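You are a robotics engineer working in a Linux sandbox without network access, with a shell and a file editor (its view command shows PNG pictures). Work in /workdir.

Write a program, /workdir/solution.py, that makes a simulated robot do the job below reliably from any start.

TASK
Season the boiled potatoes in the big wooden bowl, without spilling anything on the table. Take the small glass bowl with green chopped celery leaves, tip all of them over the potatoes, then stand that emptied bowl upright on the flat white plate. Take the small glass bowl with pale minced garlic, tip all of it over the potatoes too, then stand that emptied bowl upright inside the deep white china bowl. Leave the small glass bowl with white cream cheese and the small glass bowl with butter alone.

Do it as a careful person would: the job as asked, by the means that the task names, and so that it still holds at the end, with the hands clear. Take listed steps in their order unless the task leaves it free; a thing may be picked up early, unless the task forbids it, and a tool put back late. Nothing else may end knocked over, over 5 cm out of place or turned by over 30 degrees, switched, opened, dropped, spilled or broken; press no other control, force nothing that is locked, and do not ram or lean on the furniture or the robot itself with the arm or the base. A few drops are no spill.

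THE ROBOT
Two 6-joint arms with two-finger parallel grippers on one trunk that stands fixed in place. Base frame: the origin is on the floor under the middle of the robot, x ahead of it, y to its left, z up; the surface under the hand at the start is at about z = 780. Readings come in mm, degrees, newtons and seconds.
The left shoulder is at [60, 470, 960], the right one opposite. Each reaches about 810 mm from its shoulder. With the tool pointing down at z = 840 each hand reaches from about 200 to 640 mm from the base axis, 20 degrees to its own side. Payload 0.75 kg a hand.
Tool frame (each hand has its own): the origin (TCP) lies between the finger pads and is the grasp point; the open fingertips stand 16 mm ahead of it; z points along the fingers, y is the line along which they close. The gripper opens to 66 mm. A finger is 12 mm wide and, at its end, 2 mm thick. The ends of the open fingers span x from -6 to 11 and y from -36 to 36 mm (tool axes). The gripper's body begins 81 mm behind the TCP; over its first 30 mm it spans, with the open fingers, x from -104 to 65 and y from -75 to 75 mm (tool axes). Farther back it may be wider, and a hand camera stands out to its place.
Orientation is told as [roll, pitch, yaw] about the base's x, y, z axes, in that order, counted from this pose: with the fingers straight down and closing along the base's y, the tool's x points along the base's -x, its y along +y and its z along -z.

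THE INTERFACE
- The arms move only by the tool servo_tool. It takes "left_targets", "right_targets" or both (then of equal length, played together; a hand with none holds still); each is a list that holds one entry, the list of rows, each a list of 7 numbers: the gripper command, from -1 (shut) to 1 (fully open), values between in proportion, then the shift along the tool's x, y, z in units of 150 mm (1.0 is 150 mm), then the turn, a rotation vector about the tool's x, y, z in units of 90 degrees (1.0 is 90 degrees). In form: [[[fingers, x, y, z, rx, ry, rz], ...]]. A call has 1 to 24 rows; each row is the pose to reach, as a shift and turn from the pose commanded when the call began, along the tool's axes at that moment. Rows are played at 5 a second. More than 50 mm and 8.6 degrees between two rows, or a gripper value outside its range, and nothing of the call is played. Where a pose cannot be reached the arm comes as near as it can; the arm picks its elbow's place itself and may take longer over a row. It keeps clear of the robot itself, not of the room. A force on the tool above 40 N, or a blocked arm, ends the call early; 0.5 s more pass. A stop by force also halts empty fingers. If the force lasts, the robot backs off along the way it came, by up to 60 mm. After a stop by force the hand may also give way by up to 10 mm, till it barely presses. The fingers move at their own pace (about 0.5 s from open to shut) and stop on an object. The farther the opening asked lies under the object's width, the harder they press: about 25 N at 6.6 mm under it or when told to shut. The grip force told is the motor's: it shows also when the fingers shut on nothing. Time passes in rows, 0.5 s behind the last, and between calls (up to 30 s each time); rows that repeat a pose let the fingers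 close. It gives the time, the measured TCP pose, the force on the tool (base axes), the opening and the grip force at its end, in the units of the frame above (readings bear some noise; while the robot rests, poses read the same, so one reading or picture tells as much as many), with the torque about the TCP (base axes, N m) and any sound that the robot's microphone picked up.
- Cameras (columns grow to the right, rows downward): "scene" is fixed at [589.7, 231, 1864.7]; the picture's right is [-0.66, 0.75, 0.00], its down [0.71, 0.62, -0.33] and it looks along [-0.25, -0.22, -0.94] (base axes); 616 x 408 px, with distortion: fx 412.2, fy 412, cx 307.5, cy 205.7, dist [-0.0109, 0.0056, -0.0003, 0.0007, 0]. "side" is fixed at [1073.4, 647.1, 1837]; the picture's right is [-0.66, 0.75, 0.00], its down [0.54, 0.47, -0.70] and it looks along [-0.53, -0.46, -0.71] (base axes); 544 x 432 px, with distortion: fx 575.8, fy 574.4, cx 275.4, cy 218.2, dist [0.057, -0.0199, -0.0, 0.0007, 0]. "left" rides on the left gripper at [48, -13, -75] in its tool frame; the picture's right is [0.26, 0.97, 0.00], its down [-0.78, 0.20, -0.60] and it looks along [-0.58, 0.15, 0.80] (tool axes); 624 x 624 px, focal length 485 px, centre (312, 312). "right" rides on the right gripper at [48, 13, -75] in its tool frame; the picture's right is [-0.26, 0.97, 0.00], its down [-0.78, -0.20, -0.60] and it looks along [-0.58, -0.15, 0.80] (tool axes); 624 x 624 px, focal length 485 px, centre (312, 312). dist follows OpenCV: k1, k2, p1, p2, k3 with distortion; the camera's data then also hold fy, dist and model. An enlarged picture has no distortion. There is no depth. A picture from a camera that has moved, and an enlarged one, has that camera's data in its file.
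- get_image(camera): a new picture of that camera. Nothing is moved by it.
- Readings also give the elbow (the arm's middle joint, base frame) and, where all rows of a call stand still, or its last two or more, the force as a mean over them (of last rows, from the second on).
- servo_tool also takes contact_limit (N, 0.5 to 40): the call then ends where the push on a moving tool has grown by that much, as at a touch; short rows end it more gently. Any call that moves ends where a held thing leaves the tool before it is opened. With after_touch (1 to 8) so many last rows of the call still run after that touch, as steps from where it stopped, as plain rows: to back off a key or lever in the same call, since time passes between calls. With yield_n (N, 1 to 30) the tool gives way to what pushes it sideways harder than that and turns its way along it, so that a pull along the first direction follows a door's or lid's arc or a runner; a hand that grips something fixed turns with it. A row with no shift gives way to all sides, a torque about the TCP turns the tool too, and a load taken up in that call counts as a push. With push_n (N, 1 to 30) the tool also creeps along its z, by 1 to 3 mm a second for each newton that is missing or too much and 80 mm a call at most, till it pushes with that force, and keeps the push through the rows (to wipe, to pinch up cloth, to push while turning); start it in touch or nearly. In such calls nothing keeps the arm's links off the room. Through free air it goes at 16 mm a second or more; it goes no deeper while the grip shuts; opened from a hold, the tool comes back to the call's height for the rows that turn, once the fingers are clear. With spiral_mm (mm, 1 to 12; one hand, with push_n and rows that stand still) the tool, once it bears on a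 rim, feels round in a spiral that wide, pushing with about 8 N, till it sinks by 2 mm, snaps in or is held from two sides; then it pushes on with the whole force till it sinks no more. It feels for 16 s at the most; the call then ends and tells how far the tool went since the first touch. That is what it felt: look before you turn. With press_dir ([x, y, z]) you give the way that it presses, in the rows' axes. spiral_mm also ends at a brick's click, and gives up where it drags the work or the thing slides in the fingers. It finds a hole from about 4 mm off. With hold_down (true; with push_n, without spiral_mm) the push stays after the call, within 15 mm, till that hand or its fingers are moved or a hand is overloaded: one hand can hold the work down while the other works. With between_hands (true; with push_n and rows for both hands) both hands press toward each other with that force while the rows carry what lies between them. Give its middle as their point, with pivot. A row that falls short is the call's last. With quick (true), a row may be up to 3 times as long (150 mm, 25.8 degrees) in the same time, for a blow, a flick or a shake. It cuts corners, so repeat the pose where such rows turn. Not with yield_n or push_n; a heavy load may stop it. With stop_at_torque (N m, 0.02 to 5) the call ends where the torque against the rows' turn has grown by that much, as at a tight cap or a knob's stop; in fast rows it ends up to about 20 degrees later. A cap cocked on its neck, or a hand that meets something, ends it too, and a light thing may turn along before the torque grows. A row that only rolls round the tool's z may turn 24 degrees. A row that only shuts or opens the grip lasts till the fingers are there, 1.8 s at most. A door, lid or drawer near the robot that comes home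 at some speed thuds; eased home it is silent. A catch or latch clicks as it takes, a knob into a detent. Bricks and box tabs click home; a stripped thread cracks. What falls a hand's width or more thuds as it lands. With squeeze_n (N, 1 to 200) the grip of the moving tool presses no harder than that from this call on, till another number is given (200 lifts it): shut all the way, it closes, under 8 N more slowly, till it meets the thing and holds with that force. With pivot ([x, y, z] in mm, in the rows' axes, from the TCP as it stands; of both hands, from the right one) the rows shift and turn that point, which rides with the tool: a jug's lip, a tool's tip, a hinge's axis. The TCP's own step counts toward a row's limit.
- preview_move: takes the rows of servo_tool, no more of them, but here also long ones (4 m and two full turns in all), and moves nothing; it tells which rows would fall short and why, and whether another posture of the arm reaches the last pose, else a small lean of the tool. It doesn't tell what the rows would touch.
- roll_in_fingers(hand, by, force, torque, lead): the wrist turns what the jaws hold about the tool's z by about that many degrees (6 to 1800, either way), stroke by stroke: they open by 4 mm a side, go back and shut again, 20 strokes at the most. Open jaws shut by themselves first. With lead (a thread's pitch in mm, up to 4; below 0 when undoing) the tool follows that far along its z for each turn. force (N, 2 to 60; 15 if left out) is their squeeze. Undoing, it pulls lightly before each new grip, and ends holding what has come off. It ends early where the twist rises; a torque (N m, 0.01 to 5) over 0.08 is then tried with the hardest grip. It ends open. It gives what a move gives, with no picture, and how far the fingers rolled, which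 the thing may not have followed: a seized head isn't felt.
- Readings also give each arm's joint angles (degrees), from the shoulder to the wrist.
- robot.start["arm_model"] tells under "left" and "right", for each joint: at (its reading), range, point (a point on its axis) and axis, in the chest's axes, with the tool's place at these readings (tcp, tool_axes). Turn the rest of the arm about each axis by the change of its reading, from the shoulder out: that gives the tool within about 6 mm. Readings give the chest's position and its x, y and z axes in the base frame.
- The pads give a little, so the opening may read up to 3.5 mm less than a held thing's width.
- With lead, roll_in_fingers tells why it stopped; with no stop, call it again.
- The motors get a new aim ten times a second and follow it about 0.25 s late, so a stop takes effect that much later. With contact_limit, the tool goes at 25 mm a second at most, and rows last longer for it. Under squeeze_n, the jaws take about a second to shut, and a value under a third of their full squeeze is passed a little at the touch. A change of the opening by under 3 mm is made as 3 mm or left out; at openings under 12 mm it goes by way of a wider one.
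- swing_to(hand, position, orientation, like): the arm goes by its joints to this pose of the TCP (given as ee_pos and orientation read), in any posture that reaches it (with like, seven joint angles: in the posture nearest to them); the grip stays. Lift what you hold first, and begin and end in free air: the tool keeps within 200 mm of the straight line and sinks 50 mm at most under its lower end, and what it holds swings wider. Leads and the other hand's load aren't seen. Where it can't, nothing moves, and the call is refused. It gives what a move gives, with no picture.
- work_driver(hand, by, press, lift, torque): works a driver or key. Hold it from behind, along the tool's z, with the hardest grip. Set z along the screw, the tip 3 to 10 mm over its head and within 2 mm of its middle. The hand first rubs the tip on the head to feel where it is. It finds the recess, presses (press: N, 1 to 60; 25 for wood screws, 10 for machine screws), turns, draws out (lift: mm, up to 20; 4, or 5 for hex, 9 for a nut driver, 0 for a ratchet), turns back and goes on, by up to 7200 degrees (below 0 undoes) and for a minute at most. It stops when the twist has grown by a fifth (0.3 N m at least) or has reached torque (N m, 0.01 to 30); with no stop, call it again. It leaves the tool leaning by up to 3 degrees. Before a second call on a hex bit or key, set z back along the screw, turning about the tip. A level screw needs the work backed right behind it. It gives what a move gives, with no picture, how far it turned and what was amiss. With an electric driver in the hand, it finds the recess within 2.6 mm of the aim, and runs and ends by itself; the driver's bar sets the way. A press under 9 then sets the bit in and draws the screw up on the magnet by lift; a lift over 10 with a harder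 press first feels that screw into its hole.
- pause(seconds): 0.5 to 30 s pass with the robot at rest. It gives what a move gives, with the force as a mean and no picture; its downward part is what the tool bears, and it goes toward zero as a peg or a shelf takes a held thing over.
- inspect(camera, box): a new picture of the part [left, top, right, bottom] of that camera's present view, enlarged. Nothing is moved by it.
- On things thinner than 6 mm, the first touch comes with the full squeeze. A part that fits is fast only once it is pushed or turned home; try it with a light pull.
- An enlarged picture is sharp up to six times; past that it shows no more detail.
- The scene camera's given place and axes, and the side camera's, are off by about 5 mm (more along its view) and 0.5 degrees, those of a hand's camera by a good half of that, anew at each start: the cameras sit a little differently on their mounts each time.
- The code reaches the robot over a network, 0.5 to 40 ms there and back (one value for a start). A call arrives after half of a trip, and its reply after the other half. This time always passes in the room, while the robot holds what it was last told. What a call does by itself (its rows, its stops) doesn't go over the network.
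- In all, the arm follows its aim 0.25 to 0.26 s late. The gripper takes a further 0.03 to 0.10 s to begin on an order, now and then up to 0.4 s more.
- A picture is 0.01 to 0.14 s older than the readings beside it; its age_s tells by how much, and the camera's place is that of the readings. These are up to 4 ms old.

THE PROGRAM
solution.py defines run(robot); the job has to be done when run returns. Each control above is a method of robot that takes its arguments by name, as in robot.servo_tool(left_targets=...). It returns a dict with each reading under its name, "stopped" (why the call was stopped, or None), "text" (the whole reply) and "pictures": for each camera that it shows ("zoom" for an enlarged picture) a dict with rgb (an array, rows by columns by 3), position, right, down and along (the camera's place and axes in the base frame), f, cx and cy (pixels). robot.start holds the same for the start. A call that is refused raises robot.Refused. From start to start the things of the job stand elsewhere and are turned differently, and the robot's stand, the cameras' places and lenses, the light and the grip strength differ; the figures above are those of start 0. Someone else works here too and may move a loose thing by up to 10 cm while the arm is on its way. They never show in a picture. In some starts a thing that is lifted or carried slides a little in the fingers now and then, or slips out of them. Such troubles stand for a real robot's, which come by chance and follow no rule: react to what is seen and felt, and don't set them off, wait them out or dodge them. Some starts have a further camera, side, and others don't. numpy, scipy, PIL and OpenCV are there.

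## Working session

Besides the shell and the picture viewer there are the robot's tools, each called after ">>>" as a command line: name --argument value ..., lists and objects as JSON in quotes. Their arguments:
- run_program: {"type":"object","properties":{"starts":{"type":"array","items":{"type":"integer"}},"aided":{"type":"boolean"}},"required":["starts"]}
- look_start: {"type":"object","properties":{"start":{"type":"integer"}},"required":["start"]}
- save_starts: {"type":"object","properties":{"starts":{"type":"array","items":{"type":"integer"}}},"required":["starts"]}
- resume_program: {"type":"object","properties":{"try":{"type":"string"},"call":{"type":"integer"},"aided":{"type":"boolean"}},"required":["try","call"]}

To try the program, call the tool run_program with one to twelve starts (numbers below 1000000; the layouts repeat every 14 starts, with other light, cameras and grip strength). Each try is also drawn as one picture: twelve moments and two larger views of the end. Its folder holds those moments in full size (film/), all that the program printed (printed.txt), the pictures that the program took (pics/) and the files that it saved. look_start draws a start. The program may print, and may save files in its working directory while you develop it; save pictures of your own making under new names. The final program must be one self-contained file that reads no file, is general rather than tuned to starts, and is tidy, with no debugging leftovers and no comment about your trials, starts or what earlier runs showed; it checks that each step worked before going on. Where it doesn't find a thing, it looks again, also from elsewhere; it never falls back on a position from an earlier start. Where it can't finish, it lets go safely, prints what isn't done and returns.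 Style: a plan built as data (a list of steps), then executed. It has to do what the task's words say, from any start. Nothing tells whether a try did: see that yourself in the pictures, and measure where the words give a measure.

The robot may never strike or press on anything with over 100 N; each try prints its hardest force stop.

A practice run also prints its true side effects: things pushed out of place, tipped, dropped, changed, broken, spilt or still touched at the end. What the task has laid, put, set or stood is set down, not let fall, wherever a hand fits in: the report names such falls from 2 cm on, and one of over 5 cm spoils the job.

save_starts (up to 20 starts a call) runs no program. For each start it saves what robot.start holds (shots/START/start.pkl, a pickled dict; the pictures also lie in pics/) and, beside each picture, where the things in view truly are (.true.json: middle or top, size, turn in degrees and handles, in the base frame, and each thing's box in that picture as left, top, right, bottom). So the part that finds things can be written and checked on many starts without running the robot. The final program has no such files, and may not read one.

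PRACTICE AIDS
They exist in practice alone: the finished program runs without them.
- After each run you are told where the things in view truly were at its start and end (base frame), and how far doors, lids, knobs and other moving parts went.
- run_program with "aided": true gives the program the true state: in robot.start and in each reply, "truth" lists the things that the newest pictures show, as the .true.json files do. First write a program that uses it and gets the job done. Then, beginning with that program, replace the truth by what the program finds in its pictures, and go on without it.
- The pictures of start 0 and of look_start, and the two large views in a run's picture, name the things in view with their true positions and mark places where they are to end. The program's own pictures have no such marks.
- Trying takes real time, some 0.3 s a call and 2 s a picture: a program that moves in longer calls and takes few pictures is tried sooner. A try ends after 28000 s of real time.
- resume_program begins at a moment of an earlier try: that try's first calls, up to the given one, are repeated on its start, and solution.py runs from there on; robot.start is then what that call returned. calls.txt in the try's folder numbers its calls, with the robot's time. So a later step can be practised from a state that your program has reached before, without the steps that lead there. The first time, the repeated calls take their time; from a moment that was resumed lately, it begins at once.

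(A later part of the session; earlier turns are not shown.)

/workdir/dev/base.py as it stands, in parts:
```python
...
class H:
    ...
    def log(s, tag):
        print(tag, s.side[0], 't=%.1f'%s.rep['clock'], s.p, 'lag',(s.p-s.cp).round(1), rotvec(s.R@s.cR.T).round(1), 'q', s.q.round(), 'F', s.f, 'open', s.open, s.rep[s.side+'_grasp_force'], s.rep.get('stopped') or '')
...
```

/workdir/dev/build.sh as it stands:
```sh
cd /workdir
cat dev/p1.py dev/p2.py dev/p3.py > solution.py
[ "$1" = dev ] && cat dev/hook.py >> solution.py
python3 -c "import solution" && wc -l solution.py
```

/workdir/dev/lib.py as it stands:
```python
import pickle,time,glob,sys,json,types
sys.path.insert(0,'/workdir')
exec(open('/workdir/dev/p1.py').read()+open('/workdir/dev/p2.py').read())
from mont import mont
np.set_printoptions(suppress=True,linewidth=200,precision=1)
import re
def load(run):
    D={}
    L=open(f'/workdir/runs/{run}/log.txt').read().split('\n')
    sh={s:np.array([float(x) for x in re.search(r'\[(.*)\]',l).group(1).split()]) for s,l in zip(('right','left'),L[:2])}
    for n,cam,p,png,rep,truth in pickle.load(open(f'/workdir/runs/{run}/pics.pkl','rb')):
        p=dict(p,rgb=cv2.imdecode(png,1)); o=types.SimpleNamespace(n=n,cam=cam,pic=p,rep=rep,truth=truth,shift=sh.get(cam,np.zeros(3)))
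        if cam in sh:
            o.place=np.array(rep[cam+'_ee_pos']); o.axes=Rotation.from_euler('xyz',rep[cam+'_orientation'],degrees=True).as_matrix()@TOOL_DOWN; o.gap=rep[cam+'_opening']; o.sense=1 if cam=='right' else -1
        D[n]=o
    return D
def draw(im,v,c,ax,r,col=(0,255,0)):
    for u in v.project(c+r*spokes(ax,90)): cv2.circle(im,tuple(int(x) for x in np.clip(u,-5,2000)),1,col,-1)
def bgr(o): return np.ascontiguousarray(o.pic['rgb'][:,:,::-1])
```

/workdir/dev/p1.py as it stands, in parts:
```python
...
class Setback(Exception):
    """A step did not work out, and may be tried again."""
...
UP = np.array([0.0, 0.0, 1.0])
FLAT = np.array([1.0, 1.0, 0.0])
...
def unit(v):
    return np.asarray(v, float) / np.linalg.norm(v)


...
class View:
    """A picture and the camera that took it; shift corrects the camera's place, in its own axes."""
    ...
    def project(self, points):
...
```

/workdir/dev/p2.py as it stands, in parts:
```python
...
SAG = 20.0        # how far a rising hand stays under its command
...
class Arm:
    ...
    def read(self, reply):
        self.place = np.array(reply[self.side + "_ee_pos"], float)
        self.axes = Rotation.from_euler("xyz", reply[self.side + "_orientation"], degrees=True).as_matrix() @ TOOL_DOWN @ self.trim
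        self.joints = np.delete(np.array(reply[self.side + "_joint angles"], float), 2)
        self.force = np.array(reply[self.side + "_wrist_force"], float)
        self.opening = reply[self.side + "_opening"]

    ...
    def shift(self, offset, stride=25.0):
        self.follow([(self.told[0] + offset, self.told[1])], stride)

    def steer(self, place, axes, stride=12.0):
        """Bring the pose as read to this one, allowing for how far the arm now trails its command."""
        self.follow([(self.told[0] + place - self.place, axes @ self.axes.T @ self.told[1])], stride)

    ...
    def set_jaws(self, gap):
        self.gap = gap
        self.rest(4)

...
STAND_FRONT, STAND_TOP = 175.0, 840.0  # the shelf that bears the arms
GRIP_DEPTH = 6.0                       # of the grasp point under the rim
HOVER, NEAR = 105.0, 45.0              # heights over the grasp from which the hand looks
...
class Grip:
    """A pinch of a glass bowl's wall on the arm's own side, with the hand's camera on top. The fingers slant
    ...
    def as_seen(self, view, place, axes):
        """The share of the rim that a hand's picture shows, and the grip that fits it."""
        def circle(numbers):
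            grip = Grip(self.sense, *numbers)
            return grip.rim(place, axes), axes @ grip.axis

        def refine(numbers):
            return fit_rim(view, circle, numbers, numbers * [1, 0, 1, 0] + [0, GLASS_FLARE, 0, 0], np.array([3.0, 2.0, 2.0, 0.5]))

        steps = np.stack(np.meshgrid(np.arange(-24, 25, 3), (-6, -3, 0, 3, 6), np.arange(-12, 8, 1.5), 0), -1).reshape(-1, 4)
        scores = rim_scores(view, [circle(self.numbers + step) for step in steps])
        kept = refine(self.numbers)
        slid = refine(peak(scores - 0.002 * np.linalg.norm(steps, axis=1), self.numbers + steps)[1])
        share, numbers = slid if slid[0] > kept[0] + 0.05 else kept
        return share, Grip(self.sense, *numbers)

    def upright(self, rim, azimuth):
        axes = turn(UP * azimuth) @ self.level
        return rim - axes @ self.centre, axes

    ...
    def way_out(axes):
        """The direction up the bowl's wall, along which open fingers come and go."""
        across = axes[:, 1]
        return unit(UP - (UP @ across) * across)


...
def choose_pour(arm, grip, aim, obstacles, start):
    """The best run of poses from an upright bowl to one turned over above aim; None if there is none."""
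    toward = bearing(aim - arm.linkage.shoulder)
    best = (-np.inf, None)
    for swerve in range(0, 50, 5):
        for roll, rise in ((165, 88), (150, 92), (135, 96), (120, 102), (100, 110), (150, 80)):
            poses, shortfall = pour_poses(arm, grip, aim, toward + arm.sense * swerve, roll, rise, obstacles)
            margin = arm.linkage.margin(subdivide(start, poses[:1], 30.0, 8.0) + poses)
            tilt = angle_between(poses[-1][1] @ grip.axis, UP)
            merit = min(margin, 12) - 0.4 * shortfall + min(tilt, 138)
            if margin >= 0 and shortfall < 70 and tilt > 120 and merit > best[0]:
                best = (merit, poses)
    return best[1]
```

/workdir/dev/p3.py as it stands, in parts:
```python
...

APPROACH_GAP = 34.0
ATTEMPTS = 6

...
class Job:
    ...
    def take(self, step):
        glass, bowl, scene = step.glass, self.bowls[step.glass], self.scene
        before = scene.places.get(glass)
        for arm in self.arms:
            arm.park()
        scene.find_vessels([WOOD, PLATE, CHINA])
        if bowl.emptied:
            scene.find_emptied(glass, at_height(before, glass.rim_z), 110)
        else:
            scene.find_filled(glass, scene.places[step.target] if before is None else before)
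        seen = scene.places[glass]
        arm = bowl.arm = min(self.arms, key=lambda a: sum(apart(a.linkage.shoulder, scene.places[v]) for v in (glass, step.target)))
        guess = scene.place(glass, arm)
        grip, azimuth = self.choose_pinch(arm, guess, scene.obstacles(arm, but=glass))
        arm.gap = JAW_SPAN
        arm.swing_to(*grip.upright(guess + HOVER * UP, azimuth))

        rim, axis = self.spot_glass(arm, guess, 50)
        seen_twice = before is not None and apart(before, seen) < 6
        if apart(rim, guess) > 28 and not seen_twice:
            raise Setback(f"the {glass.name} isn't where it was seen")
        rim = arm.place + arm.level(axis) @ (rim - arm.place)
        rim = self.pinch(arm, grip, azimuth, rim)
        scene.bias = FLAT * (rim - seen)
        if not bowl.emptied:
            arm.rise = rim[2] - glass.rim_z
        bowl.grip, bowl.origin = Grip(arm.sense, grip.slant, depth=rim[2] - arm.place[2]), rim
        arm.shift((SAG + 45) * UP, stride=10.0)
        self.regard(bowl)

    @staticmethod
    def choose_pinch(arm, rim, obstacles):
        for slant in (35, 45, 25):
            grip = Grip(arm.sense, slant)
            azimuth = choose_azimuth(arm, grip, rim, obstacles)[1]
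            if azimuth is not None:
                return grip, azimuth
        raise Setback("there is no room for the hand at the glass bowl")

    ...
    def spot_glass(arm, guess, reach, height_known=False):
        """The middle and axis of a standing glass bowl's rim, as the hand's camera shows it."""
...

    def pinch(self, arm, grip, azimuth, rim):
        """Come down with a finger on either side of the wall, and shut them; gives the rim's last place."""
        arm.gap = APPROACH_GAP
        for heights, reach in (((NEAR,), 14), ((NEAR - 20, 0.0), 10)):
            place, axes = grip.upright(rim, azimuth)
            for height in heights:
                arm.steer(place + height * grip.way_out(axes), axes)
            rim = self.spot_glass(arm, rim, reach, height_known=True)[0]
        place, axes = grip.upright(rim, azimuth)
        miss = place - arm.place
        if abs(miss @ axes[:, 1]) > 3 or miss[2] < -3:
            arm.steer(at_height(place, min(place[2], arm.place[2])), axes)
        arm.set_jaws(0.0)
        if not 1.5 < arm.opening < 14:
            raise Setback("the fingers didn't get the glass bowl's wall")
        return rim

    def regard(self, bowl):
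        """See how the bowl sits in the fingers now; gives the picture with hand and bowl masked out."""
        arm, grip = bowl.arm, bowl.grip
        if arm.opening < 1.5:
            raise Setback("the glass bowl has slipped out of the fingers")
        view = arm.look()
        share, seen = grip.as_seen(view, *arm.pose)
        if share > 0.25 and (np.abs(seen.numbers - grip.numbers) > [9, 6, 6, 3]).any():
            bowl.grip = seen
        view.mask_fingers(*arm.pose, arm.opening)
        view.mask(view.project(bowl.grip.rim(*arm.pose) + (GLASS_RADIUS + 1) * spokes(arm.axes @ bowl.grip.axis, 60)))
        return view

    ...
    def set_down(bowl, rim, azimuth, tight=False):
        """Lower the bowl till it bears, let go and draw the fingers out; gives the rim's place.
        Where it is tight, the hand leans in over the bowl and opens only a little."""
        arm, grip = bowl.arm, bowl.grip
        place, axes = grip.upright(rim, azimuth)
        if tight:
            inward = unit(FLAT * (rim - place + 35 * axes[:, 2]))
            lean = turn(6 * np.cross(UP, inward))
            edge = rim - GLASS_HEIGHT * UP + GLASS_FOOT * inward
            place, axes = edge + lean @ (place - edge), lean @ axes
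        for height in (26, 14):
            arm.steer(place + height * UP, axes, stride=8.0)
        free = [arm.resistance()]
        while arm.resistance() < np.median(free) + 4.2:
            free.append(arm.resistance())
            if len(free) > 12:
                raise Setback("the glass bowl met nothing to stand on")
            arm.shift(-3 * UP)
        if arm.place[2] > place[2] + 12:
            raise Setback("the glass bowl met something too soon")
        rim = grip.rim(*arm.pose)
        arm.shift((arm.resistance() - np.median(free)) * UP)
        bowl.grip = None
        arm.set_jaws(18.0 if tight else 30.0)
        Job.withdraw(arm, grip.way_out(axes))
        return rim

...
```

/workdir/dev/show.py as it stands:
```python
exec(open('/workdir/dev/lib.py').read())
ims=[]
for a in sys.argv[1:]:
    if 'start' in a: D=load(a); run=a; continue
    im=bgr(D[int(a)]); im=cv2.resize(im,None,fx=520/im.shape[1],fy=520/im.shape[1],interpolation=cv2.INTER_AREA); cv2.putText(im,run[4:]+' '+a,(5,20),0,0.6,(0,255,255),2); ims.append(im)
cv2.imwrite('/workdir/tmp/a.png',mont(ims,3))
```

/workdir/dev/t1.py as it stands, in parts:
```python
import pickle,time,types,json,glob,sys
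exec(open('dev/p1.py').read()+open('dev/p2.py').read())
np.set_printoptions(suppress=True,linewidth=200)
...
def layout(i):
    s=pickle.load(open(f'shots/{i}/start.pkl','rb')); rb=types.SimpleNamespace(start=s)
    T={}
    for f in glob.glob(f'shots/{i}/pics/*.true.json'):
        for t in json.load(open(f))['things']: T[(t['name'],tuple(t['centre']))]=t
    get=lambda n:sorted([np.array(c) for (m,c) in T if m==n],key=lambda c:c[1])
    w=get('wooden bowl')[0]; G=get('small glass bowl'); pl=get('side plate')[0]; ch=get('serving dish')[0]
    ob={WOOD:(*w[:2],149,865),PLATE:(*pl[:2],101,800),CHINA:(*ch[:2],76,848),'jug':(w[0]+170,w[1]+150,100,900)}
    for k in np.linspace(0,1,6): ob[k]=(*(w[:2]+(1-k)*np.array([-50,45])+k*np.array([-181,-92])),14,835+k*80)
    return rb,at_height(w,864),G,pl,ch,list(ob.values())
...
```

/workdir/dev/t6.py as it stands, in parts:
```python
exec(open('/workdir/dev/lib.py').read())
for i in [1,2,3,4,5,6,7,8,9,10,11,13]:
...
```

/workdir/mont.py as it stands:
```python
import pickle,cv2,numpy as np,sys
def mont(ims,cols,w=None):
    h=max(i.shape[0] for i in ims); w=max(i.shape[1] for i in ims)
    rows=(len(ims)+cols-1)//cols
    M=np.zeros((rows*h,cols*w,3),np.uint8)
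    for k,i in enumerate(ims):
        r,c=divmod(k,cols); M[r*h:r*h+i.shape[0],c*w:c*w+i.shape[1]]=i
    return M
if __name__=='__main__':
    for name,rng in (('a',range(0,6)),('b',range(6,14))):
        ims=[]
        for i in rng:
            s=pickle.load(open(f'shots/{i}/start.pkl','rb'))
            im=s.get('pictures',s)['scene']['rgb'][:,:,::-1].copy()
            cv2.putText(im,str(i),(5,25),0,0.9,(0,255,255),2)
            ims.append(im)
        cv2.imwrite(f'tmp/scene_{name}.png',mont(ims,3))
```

```bash
cd /workdir; cat > dev/ends.py <<'E'
exec(open('/workdir/dev/lib.py').read())
ims=[]
for run in sys.argv[1:]:
    D=load(run); last={}
    for n,o in D.items():
        if o.cam in('left','right'):
            if o.gap>60 and last.get(o.cam,99)<15:
                v=View(o.pic,o.shift)
                G=[t for t in (o.truth or []) if t['name']=='small glass bowl']
                c=o.place+o.axes@Grip(o.sense,25).centre-110*UP
                u=v.project(c); u=np.clip(u,130,494).astype(int)
                im=bgr(o)[u[1]-130:u[1]+130,u[0]-130:u[0]+130].copy(); cv2.putText(im,run[9:]+' %d'%n,(5,18),0,0.55,(0,0,255),2); ims.append(im)
            last[o.cam]=o.gap
cv2.imwrite('/workdir/tmp/a.png',mont(ims,6))
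E
python3 dev/ends.py 006_start0 007_start2{0,1,2,3,4}
```

```text
(no output)
```

View /workdir/tmp/a.png

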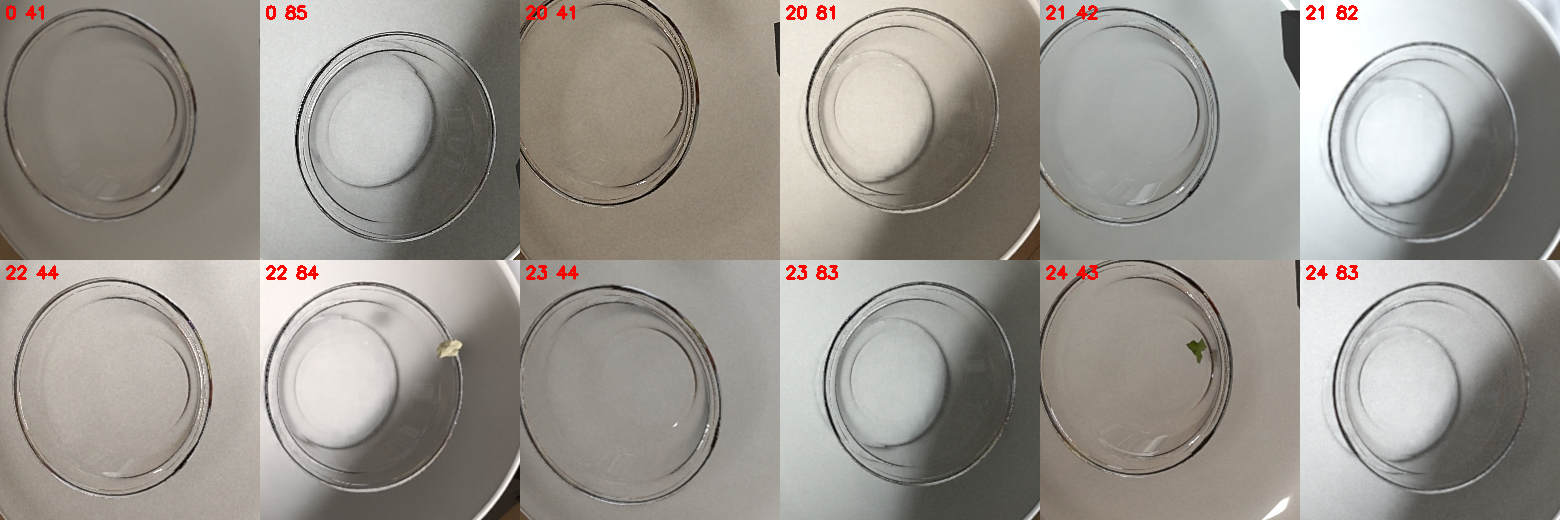

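```bash
cd /workdir; python3 - <<'E'
exec(open('/workdir/dev/lib.py').read())
for r in ['007_start22','007_start24']:
    D=load(r); print(r,[(n,o.cam[0:2],round(getattr(o,'gap',0),1)) for n,o in D.items() if o.cam in('left','right')])
E
python3 dev/show.py 007_start22 60 67 71 007_start24 16 29 43
```

```text
007_start22 [(8, 'ri', 65.9), (10, 'ri', 34.0), (13, 'ri', 34.0), (16, 'ri', 5.5), (18, 'ri', 5.5), (25, 'ri', 5.2), (27, 'ri', 5.2), (29, 'ri', 5.2), (44, 'ri', 65.9), (51, 'le', 65.9), (53, 'le', 34.0), (56, 'le', 34.0), (59, 'le', 5.5), (61, 'le', 5.5), (68, 'le', 5.5), (70, 'le', 5.5), (72, 'le', 5.5), (84, 'le', 65.9)]
007_start24 [(8, 'ri', 66.0), (10, 'ri', 34.0), (13, 'ri', 34.0), (16, 'ri', 5.2), (18, 'ri', 5.2), (25, 'ri', 5.1), (27, 'ri', 5.1), (29, 'ri', 5.1), (43, 'ri', 66.0), (50, 'le', 66.0), (52, 'le', 34.0), (55, 'le', 34.0), (59, 'le', 5.4), (61, 'le', 5.4), (68, 'le', 5.2), (70, 'le', 5.2), (72, 'le', 5.2), (83, 'le', 66.0)]Traceback (most recent call last):
  File "/workdir/dev/show.py", line 5, in <module>
    im=bgr(D[int(a)]); im=cv2.resize(im,None,fx=520/im.shape[1],fy=520/im.shape[1],interpolation=cv2.INTER_AREA); cv2.putText(im,run[4:]+' '+a,(5,20),0,0.6,(0,255,255),2); ims.append(im)
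           ~^^^^^^^^
KeyError: 60
```

```bash
cd /workdir; python3 dev/show.py 007_start22 61 68 72 007_start24 16 29 43
```

```text
(no output)
```

View /workdir/tmp/a.png

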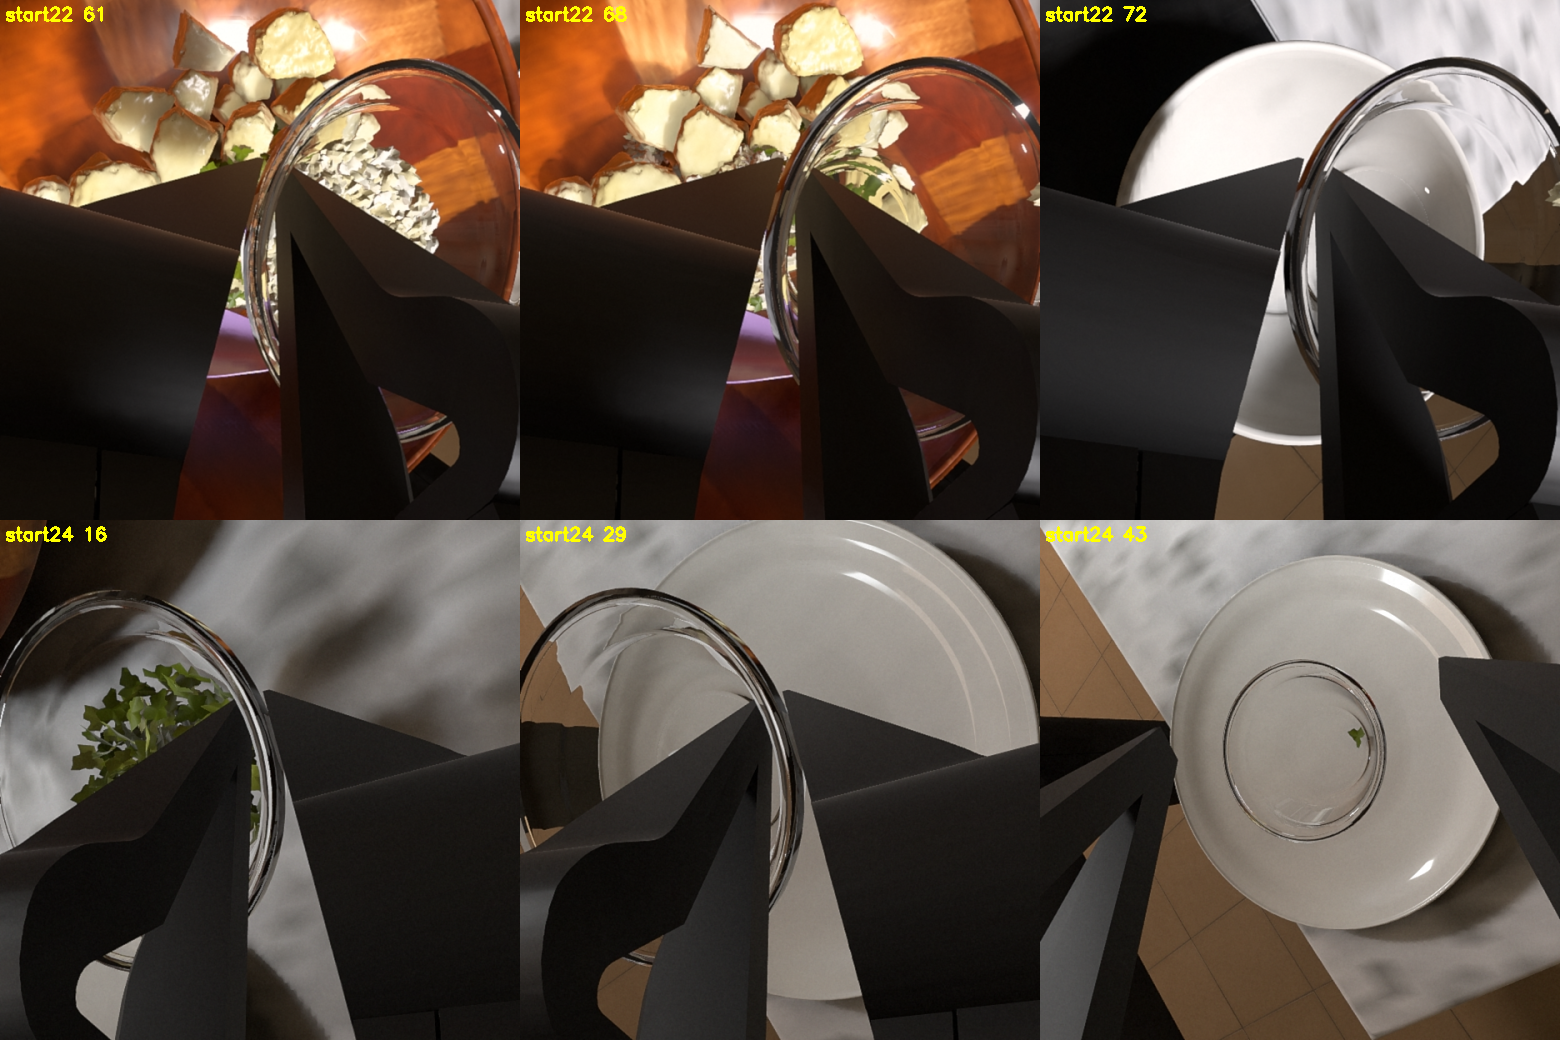

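```bash
cd /workdir; python3 - <<'E'
import re
p=open('dev/p2.py').read()
p=p.replace("((165, 88), (150, 92), (135, 96), (120, 102), (100, 110), (150, 80))","((135, 131 - 1.5 * grip.slant), (120, 135 - 1.5 * grip.slant), (150, 122 - 1.5 * grip.slant))")
p=p.replace("GRIP_DEPTH = 6.0   ","GRIP_DEPTH = 8.0   ")
p=p.replace("np.arange(-12, 8, 1.5), 0)","np.arange(-12, 5, 1.5), 0)")
open('dev/p2.py','w').write(p)
p=open('dev/p3.py').read()
p=p.replace("for slant in (35, 45, 25):","for slant in (20, 27, 35):")
a=p.index("    def pinch("); b=p.index("    def regard(")
p=p[:a]+'''    def pinch(self, arm, grip, azimuth, rim):
        """Come down with a finger on either side of the wall, and shut them; gives the rim's last place.
        The fingers narrow while their tips are still above the filling, so that none of it is pinched."""
        arm.gap = APPROACH_GAP
        for heights, reach in (((NEAR,), 14), ((NEAR - 15, 12.0), 10)):
            place, axes = grip.upright(rim, azimuth)
            for height in heights:
                arm.steer(place + height * grip.way_out(axes), axes)
            rim = self.spot_glass(arm, rim, reach, height_known=True)[0]
        place, axes = grip.upright(rim, azimuth)
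        if abs((place - arm.place) @ axes[:, 1]) > 6:
            arm.steer(place + (arm.place[2] - place[2]) * grip.way_out(axes), axes)
        arm.set_jaws(NARROW_GAP)
        arm.steer(place, axes, stride=5.0)
        arm.set_jaws(0.0)
        if not 1.5 < arm.opening < NARROW_GAP - 2 or arm.place[2] > place[2] + 8:
            raise Setback("the fingers didn't get the glass bowl's wall")
        return rim

'''+p[b:]
p=p.replace("APPROACH_GAP = 34.0\n","APPROACH_GAP, NARROW_GAP = 34.0, 13.0\n")
p=p.replace("        arm.shift((SAG + 45) * UP, stride=10.0)\n        self.regard(bowl)","        self.regard(bowl)\n        arm.shift((SAG + 45) * UP, stride=10.0)\n        self.regard(bowl)")
p=p.replace("if share > 0.25 and (np.abs","if False and share > 0.25 and (np.abs")
p=p.replace("""            place, axes = edge + lean @ (place - edge), lean @ axes
""","""            place, axes = edge + lean @ (place - edge) + 3 * inward, lean @ axes
""")
p=p.replace("inward = unit(FLAT * (rim - place + 35 * axes[:, 2]))","inward = unit(FLAT * (rim - place + 35 * axes[:, 2]))")
open('dev/p3.py','w').write(p)
E
python3 dev/t1.py 20 | cut -c1-150 | sed -n '1p;2p;9p;14p';python3 dev/t1.py 27 | cut -c1-150 | sed -n '1p;9p'; python3 dev/t1.py 35 | cut -c1-150 | sed -n '1p;9p'; sh dev/build.sh dev
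```

```text
0 r tk56/44 az60 tilt148 q[146  85 -94] z936,940,999 off66,30 put63/45 | l tk-53/45 az-60 tilt148 q[146  85 -94] z937,940,999 off66,30 put-68/42
1 r tk64/45 az63 tilt145 q[ 145   87 -112] z936,937,989 off32,30 put74/45 | l tk-49/43 az-63 tilt145 q[ 145   87 -112] z936,937,989 off32,30 put-65/42
8 r tk38/35 az50 tilt148 q[156  69 -99] z936,940,999 off118,15 put71/39 | l tk-38/43 az-49 tilt148 q[151  83 -99] z936,940,999 off60,30 put-52/38
13 r tk38/35 az50 tilt148 q[156  70 -99] z936,940,999 off118,15 put77/38 | l tk-41/38 az-49 tilt148 q[151  83 -99] z936,940,999 off60,30 put-46/38
0 r tk61/45 az60 tilt147 q[ 145   79 -107] z936,936,982 off42,30 put63/45 | l tk-53/45 az-60 tilt147 q[ 145   79 -107] z936,936,982 off42,30 put-68/40
8 r tk38/39 az50 tilt146 q[156  67 -98] z936,942,988 off93,8 put81/41 | l tk-48/44 az-54 tilt147 q[ 145   79 -107] z936,936,982 off45,30 put-52/40
0 r tk61/45 az55 tilt147 q[ 152   74 -110] z936,935,977 off5,30 put63/45 | l tk-53/45 az-55 tilt143 q[152  77 -95] z946,943,983 off5,31 put-68/39
8 r tk43/41 az50 tilt143 q[157  64 -96] z936,943,983 off66,8 put71/43 | l tk-53/45 az-49 tilt142 q[ 149   65 -122] z937,930,965 off9,29 put-52/39
1130 solution.py
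```

>>> run_program --starts '[20,25,26,27]' --aided true

```text
start 20: the program ran to its end; ended at 139 s after 71 calls; force stops 0; side effects: herb bowl is still touched; picture: runs/013_start20/film.png
truly, at the start (base frame, mm): small glass bowl middle [550.0, -180.0, 801.0], turned -90.0 degrees; wooden bowl middle [530.0, 50.0, 822.0], turned -90.0 degrees; side plate middle [395.0, -190.0, 790.0], turned -90.0 degrees; small glass bowl middle [534.0, 372.0, 801.0], turned -26.0 degrees; serving dish middle [361.0, 325.0, 814.0], turned -64.0 degrees; serving spoon middle [434.0, 46.0, 845.0], turned -134.0 degrees; potato piece middle [481.0, 48.0, 815.0], turned -97.0 degrees; potato piece middle [457.0, 61.0, 798.0], turned -89.0 degrees; potato piece middle [487.0, -9.0, 800.0], turned -90.0 degrees; potato piece middle [473.0, 31.0, 798.0], turned -93.0 degrees; potato piece middle [509.0, 10.0, 814.0], turned -89.0 degrees; potato piece middle [504.0, -25.0, 801.0], turned -92.0 degrees; potato piece middle [494.0, 12.0, 794.0], turned -98.0 degrees; potato piece middle [531.0, -11.0, 814.0], turned -83.0 degrees; potato piece middle [498.0, 29.0, 794.0], turned -89.0 degrees; potato piece middle [513.0, 50.0, 811.0], turned -85.0 degrees
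truly, at the end (base frame, mm): small glass bowl middle [557.0, -165.0, 804.0], turned -104.0 degrees; wooden bowl middle [530.0, 50.0, 822.0], turned -90.0 degrees; side plate middle [395.0, -190.0, 790.0], turned -90.0 degrees; small glass bowl middle [534.0, 372.0, 801.0], turned -26.0 degrees; serving dish middle [361.0, 325.0, 814.0], turned -64.0 degrees; potato piece middle [539.0, -43.0, 807.0], turned -90.0 degrees; potato piece middle [548.0, -31.0, 802.0], turned -95.0 degrees; potato piece middle [587.0, -18.0, 812.0], turned -89.0 degrees; potato piece middle [569.0, -17.0, 796.0], turned -95.0 degrees; potato piece middle [504.0, -25.0, 801.0], turned -92.0 degrees; potato piece middle [556.0, -8.0, 816.0], turned -75.0 degrees; potato piece middle [520.0, -16.0, 793.0], turned -90.0 degrees; potato piece middle [531.0, -11.0, 814.0], turned -84.0 degrees; potato piece middle [548.0, -6.0, 794.0], turned -104.0 degrees; potato piece middle [584.0, 2.0, 797.0], turned -70.0 degrees; potato piece middle [487.0, -9.0, 800.0], turned -90.0 degrees
Trouble: the white plate wasn't where it had been seen.
Trouble: the white plate wasn't where it had been seen.
Trouble: the white plate wasn't where it had been seen.
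Trouble: the white plate wasn't where it had been seen.
Trouble: the white plate wasn't where it had been seen.
Trouble: the white plate wasn't where it had been seen.
Trouble: the glass bowl met something too soon.
Not done: stand the celery bowl on the plate; take the garlic bowl; tip the garlic over the potatoes; stand the garlic bowl in the china bowl; see that the celery bowl is still on the plate; see that the garlic bowl is still in the china bowl.

start 25: the program ran to its end; ended at 170 s after 107 calls; force stops 0; side effects: none; picture: runs/013_start25/film.png
truly, at the start (base frame, mm): small glass bowl middle [600.0, -180.0, 801.0], turned -90.0 degrees; wooden bowl middle [580.0, 50.0, 822.0], turned -90.0 degrees; side plate middle [445.0, -190.0, 790.0], turned -90.0 degrees; small glass bowl middle [590.0, 359.0, 801.0], turned -176.0 degrees; serving dish middle [428.0, 317.0, 814.0], turned -56.0 degrees; serving spoon middle [484.0, 46.0, 845.0], turned -134.0 degrees; potato piece middle [507.0, 61.0, 798.0], turned -89.0 degrees; potato piece middle [531.0, 47.0, 815.0], turned -97.0 degrees; potato piece middle [570.0, 95.0, 814.0], turned -86.0 degrees; potato piece middle [523.0, 30.0, 798.0], turned -93.0 degrees; potato piece middle [552.0, 74.0, 797.0], turned -91.0 degrees; potato piece middle [563.0, 50.0, 811.0], turned -85.0 degrees; dish cloth middle [651.0, -651.0, 769.0], its own corners [[484.0, -523.0, 769.0], [521.0, -808.0, 769.0], [809.0, -775.0, 769.0], [771.0, -490.0, 770.0]], 100% lying open; potato piece middle [584.0, 72.0, 809.0], turned -97.0 degrees; potato piece middle [548.0, 28.0, 794.0], turned -89.0 degrees; potato piece middle [559.0, 10.0, 814.0], turned -89.0 degrees
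truly, at the end (base frame, mm): small glass bowl middle [449.0, -183.0, 807.0], turned -64.0 degrees; wooden bowl middle [580.0, 50.0, 822.0], turned -90.0 degrees; side plate middle [445.0, -190.0, 790.0], turned -90.0 degrees; small glass bowl middle [433.0, 305.0, 811.0], turned -175.0 degrees; serving dish middle [428.0, 317.0, 814.0], turned -56.0 degrees; dish cloth middle [651.0, -651.0, 769.0], its own corners [[484.0, -523.0, 769.0], [521.0, -808.0, 769.0], [809.0, -775.0, 769.0], [771.0, -490.0, 770.0]], 100% lying open; teaspoon middle [670.0, 750.0, 787.0], turned -78.0 degrees
Trouble: the white plate wasn't where it had been seen.
Trouble: the white plate wasn't where it had been seen.
Both bowls are emptied over the potatoes and stand in their places.

start 26: the program ran to its end; ended at 149 s after 78 calls; force stops 3, the hardest at 40 N; side effects: herb bowl tipped; herb bowl is still touched; picture: runs/013_start26/film.png
truly, at the start (base frame, mm): small glass bowl middle [550.0, -230.0, 801.0], turned -90.0 degrees; wooden bowl middle [530.0, 0.0, 822.0], turned -90.0 degrees; side plate middle [395.0, -240.0, 790.0], turned -90.0 degrees; small glass bowl middle [540.0, 230.0, 801.0], turned -90.0 degrees; serving dish middle [402.0, 280.0, 814.0], turned -89.0 degrees; serving spoon middle [434.0, -4.0, 845.0], turned -134.0 degrees; potato piece middle [457.0, 11.0, 798.0], turned -89.0 degrees; potato piece middle [471.0, 25.0, 795.0], turned -89.0 degrees; potato piece middle [481.0, -3.0, 815.0], turned -97.0 degrees; potato piece middle [520.0, 45.0, 814.0], turned -86.0 degrees; potato piece middle [502.0, 24.0, 797.0], turned -91.0 degrees; potato piece middle [472.0, -20.0, 798.0], turned -93.0 degrees;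 potato piece middle [513.0, 0.0, 811.0], turned -85.0 degrees; potato piece middle [551.0, 69.0, 803.0], turned -92.0 degrees; potato piece middle [534.0, 22.0, 809.0], turned -97.0 degrees; potato piece middle [569.0, 47.0, 817.0], turned -82.0 degrees
truly, at the end (base frame, mm): small glass bowl middle [543.0, -216.0, 812.0], turned -113.0 degrees; wooden bowl middle [530.0, 0.0, 822.0], turned -90.0 degrees; side plate middle [395.0, -240.0, 790.0], turned -90.0 degrees; small glass bowl middle [540.0, 230.0, 801.0], turned -90.0 degrees; serving dish middle [402.0, 280.0, 814.0], turned -89.0 degrees; potato piece middle [539.0, -93.0, 807.0], turned -90.0 degrees; potato piece middle [548.0, -81.0, 802.0], turned -95.0 degrees; potato piece middle [587.0, -68.0, 812.0], turned -89.0 degrees; potato piece middle [569.0, -68.0, 796.0], turned -98.0 degrees; potato piece middle [504.0, -75.0, 801.0], turned -92.0 degrees; potato piece middle [556.0, -59.0, 816.0], turned -79.0 degrees; potato piece middle [520.0, -66.0, 793.0], turned -90.0 degrees; potato piece middle [531.0, -61.0, 814.0], turned -84.0 degrees; potato piece middle [548.0, -56.0, 794.0], turned -104.0 degrees; potato piece middle [584.0, -49.0, 797.0], turned -70.0 degrees; potato piece middle [487.0, -60.0, 800.0], turned -90.0 degrees
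Trouble: the right arm was stopped: stopped in row 7 (right hand): the force on the tool passed its limit at 40 N (the readings are from after the stop); the commanded pose is now the measured one.
Trouble: the right arm was stopped: stopped in row 4 (right hand): the force on the tool passed its limit at 40 N (the readings are from after the stop); the commanded pose is now the measured one.
Trouble: the right arm was stopped: stopped in row 12 (right hand): the force on the tool passed its limit at 40 N (the readings are from after the stop); the commanded pose is now the measured one.
Trouble: the white plate wasn't where it had been seen.
Trouble: the white plate wasn't where it had been seen.
Trouble: the white plate wasn't where it had been seen.
Trouble: the white plate wasn't where it had been seen.
Trouble: the white plate wasn't where it had been seen.
Trouble: the white plate wasn't where it had been seen.
Trouble: the right arm was stopped: stopped in row 1 (right hand): the held thing left the tool; the commanded pose is now the measured one.
Not done: stand the celery bowl on the plate; take the garlic bowl; tip the garlic over the potatoes; stand the garlic bowl in the china bowl; see that the celery bowl is still on the plate; see that the garlic bowl is still in the china bowl.

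start 27: the program ran to its end; ended at 146 s after 94 calls; force stops 0; side effects: spilled 3 ml or g; something was spilt; picture: runs/013_start27/film.png
truly, at the start (base frame, mm): small glass bowl middle [600.0, -180.0, 801.0], turned -90.0 degrees; wooden bowl middle [580.0, 50.0, 822.0], turned -90.0 degrees; side plate middle [425.0, -238.0, 790.0], turned -100.0 degrees; small glass bowl middle [590.0, 264.0, 801.0], turned -170.0 degrees; serving dish middle [426.0, 400.0, 814.0], turned -78.0 degrees; serving spoon middle [484.0, 46.0, 845.0], turned -134.0 degrees; potato piece middle [507.0, 61.0, 798.0], turned -89.0 degrees; potato piece middle [531.0, 47.0, 815.0], turned -97.0 degrees; potato piece middle [521.0, 75.0, 795.0], turned -89.0 degrees; potato piece middle [523.0, 30.0, 798.0], turned -93.0 degrees; potato piece middle [537.0, -10.0, 800.0], turned -90.0 degrees; potato piece middle [554.0, -25.0, 801.0], turned -92.0 degrees; potato piece middle [559.0, 10.0, 814.0], turned -89.0 degrees; potato piece middle [570.0, 95.0, 814.0], turned -86.0 degrees; potato piece middle [552.0, 74.0, 797.0], turned -91.0 degrees; potato piece middle [563.0, 50.0, 811.0], turned -85.0 degrees
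truly, at the end (base frame, mm): small glass bowl middle [430.0, -225.0, 807.0], turned -45.0 degrees; wooden bowl middle [580.0, 50.0, 822.0], turned -90.0 degrees; side plate middle [425.0, -238.0, 790.0], turned -100.0 degrees; small glass bowl middle [425.0, 399.0, 809.0], turned -147.0 degrees; serving dish middle [429.0, 404.0, 814.0], turned -77.0 degrees; dish cloth middle [651.0, -651.0, 769.0], its own corners [[484.0, -523.0, 769.0], [521.0, -808.0, 769.0], [809.0, -775.0, 769.0], [771.0, -490.0, 770.0]], 100% lying open
Both bowls are emptied over the potatoes and stand in their places.
```

```bash
cd /workdir; cat > dev/lg.sh <<'E'
sed -E 's/woode\[[^ ]* //; s/get_image //; s/ servi.*//; s/ plate\[.*//; s/ q \[[^]]*\]//; s/\[ +/[/g; s/ +/ /g; s/(lag \[[^]]*\]) \[[^]]*\]/\1/; s/ guess \[[^]]*\]//' /workdir/runs/$1/log.txt | cut -c1-150 | sed -n "${2:-1},${3:-200}p"
E
sh dev/lg.sh 013_start26 18 85
```

```text
 match_glass 0.68 [548.6 -223.5 830.8]
 fit_glass 0.79 [548. -223.2 825.7] ax[5.2 -0.6]
 #8 r n6 [599. -244.2 860. ] lag [-0.5 -2.1 -3.7] F [-34.1 -7.2 -0.5] gap 34.0 res -2.1 t 16
 #9 PIC right glass[550,-230,801]/0
 match_glass 0.46 [553.7 -225.5 824.7]
 fit_glass 0.50 [552.9 -225.4 824.1] ax[0.2 -1.7]
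 #10 r n2 [590.9 -247.2 833.3] lag [-1.1 -3.5 -15.8] F [24.6 6.6 -1.2] gap 34.0 res -8.4 t 17
 #11 r n1 [586.6 -247.2 817.6] lag [-2. -7.1 -26.1] F [33.6 7.3 -5. ] gap 34.0 res -15.1 t 18
 #12 PIC right glass[550,-230,801]/0
 match_glass 0.34 [553.2 -228.1 824.1]
 fit_glass 0.40 [552.2 -228. 823.6] ax[-0.1 -0.5]
 #13 r n4 [586.3 -246.6 818.7] lag [-2.3 -6.5 -25. ] F [31.2 8.2 -4.2] gap 13.0 res -14.3 t 19
 #14 r n1 [583.7 -245.6 815.1] lag [-2.5 -7.2 -25.8] F [33. 7.1 -6.5] gap 13.0 res -15.6 t 20
 #15 r n4 [583.3 -245.1 815.6] lag [-2.9 -6.7 -25.3] F [11. 2.3 -0.6] gap 3.9 res -12.9 t 22
 #16 PIC right glass[549,-225,804]/4
 grip [20. 15. 8. 0.] seen [21. 15.2 7.2 -0.1] share 0.13 middle [551.4 -228.4 803.4]
 #17 r n7 [583.2 -243.6 873.7] lag [-3. -5.2 -32.2] F [-1. -1.1 -9.9] gap 3.9 res -20.2 t 24
 #18 PIC right glass[550,-222,863]/5
 grip [20. 15. 8. 0.] seen [18.2 12.5 7.1 -0.8] share 0.16 middle [551.1 -226.9 862. ]
== tip tip the celery over the potatoes
 TEXT stopped in row 7 (right hand): the force on the tool passed its limit at 40 N (the readings are from after the stop); the commanded pose is now 
 #19 r n16 [570.6 -214.5 932. ] lag [0. 0. 0.] F [-17.9 -6.5 -4.4] gap 3.9 res -1.8 t 28
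!! Setback('the right arm was stopped: stopped in row 7 (right hand): the force on the tool passed its limit at 40 N (the readings are from after the 
== recover tip the celery over the potatoes
== tip tip the celery over the potatoes
 TEXT stopped in row 4 (right hand): the force on the tool passed its limit at 40 N (the readings are from after the stop); the commanded pose is now 
 #20 r n13 [569.3 -213.8 942.2] lag [0. 0. 0.] F [-22. -6.8 -3.7] gap 3.9 res -1.5 t 31
!! Setback('the right arm was stopped: stopped in row 4 (right hand): the force on the tool passed its limit at 40 N (the readings are from after the 
== recover tip the celery over the potatoes
== tip tip the celery over the potatoes
 #21 r n12 [509.5 -60.1 929.4] lag [2.6 -3.5 -7.5] F [14.8 9.9 4.2] gap 3.9 res -2.0 t 36
 #22 PIC right glass[479,-36,917]/3
 grip [20. 15. 8. 0.] seen [18.6 14.1 7.4 -2.3] share 0.20 middle [478.3 -42.2 917.2]
 #23 PIC scene glass[479,-36,917]/3
 match_vessel wooden bowl 0.80 [508. -2. 864.]
 #25 r n45 [501.5 -25.9 1020.3] lag [1.9 -2.8 -4. ] F [-13.8 -10.7 6.1] gap 3.2 res 0.5 t 47
 #26 r n10 [501.2 -25.4 1020.8] lag [1.6 -2.3 -3.5] F [-12.5 -9.4 6.1] gap 3.2 res 0.8 t 49
 TEXT stopped in row 12 (right hand): the force on the tool passed its limit at 40 N (the readings are from after the stop); the commanded pose is now
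 #28 r n36 [508.5 -61.3 910.2] lag [0. 0. 0.] F [-13.7 -8.8 -4. ] gap 3.0 res -1.7 t 58
!! Setback('the right arm was stopped: stopped in row 12 (right hand): the force on the tool passed its limit at 40 N (the readings are from after the
== recover tip the celery over the potatoes
== stand stand the celery bowl on the plate
 #29 PIC right glass[478,-36,897]/4
 grip [20. 15. 8. 0.] seen [19.6 15.4 10.2 -0. ] share 0.17 middle [477. -43.7 898.3]
 choose_azimuth 45.00 69.47
 #30 r n18 [430.6 -249.5 934.4] lag [1.3 2.6 9.5] F [2.8 0.3 4.6] gap 3.0 res 6.7 t 63
 #31 PIC right glass[394,-234,920]/6
 grip [20. 15. 8. 0.] seen [23.9 19.3 13.3 -1.3] share 0.22 middle [397.1 -236.9 921.6]
 match_vessel white plate 0.77 [405.7 -226.5 801.6]
 #32 r n6 [437.6 -243.3 872.9] lag [-0.4 -1.5 6.6] F [-9.6 -4.6 2.2] gap 3.0 res 4.2 t 65
 #33 PIC right glass[401,-227,860]/5
 grip [20. 15. 8. 0.] seen [24.8 18.3 13.5 -0.9] share 0.23 middle [403.9 -230.6 860.9]
 match_vessel white plate 0.14 [400.7 -226.5 801.6]
== look_from_aside celery bowl
 #34 r n23 [493.1 -590.8 992.3] lag [-2.6 1.2 -0. ] F [-17.5 9.8 -6. ] gap 2.8 res -2.5 t 71
 #35 PIC scene glass[478,-553,980]/9
 match_vessel white plate 0.77 [373. -241. 799.]
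!! Setback("the white plate wasn't where it had been seen")
== recover stand the celery bowl on the plate
== stand stand the celery bowl on the plate
 #36 PIC right glass[478,-553,980]/9
 grip [20. 15. 8. 0.] seen [21.5 17.5 12.1 -0.2] share 0.17 middle [477.9 -558. 980.7]
 choose_azimuth 45.00 69.47
 #37 r n20 [425.6 -254.6 930.7] lag [-3.7 -2.5 5.8] F [-14.8 -5.8 -1.3] gap 2.8 res 2.4 t 76
 #38 PIC right glass[390,-238,917]/8
 grip [20. 15. 8. 0.] seen [17.5 16.2 11.8 -0.5] share 0.11 middle [392.1 -241.8 918.3]
 match_vessel white plate 0.62 [404.7 -226.5 801.6]
 #39 r n5 [439. -238.6 875.9] lag [-3. -1.9 5.9] F [-14.6 -6.3 1.3] gap 2.8 res 3.5 t 78
```

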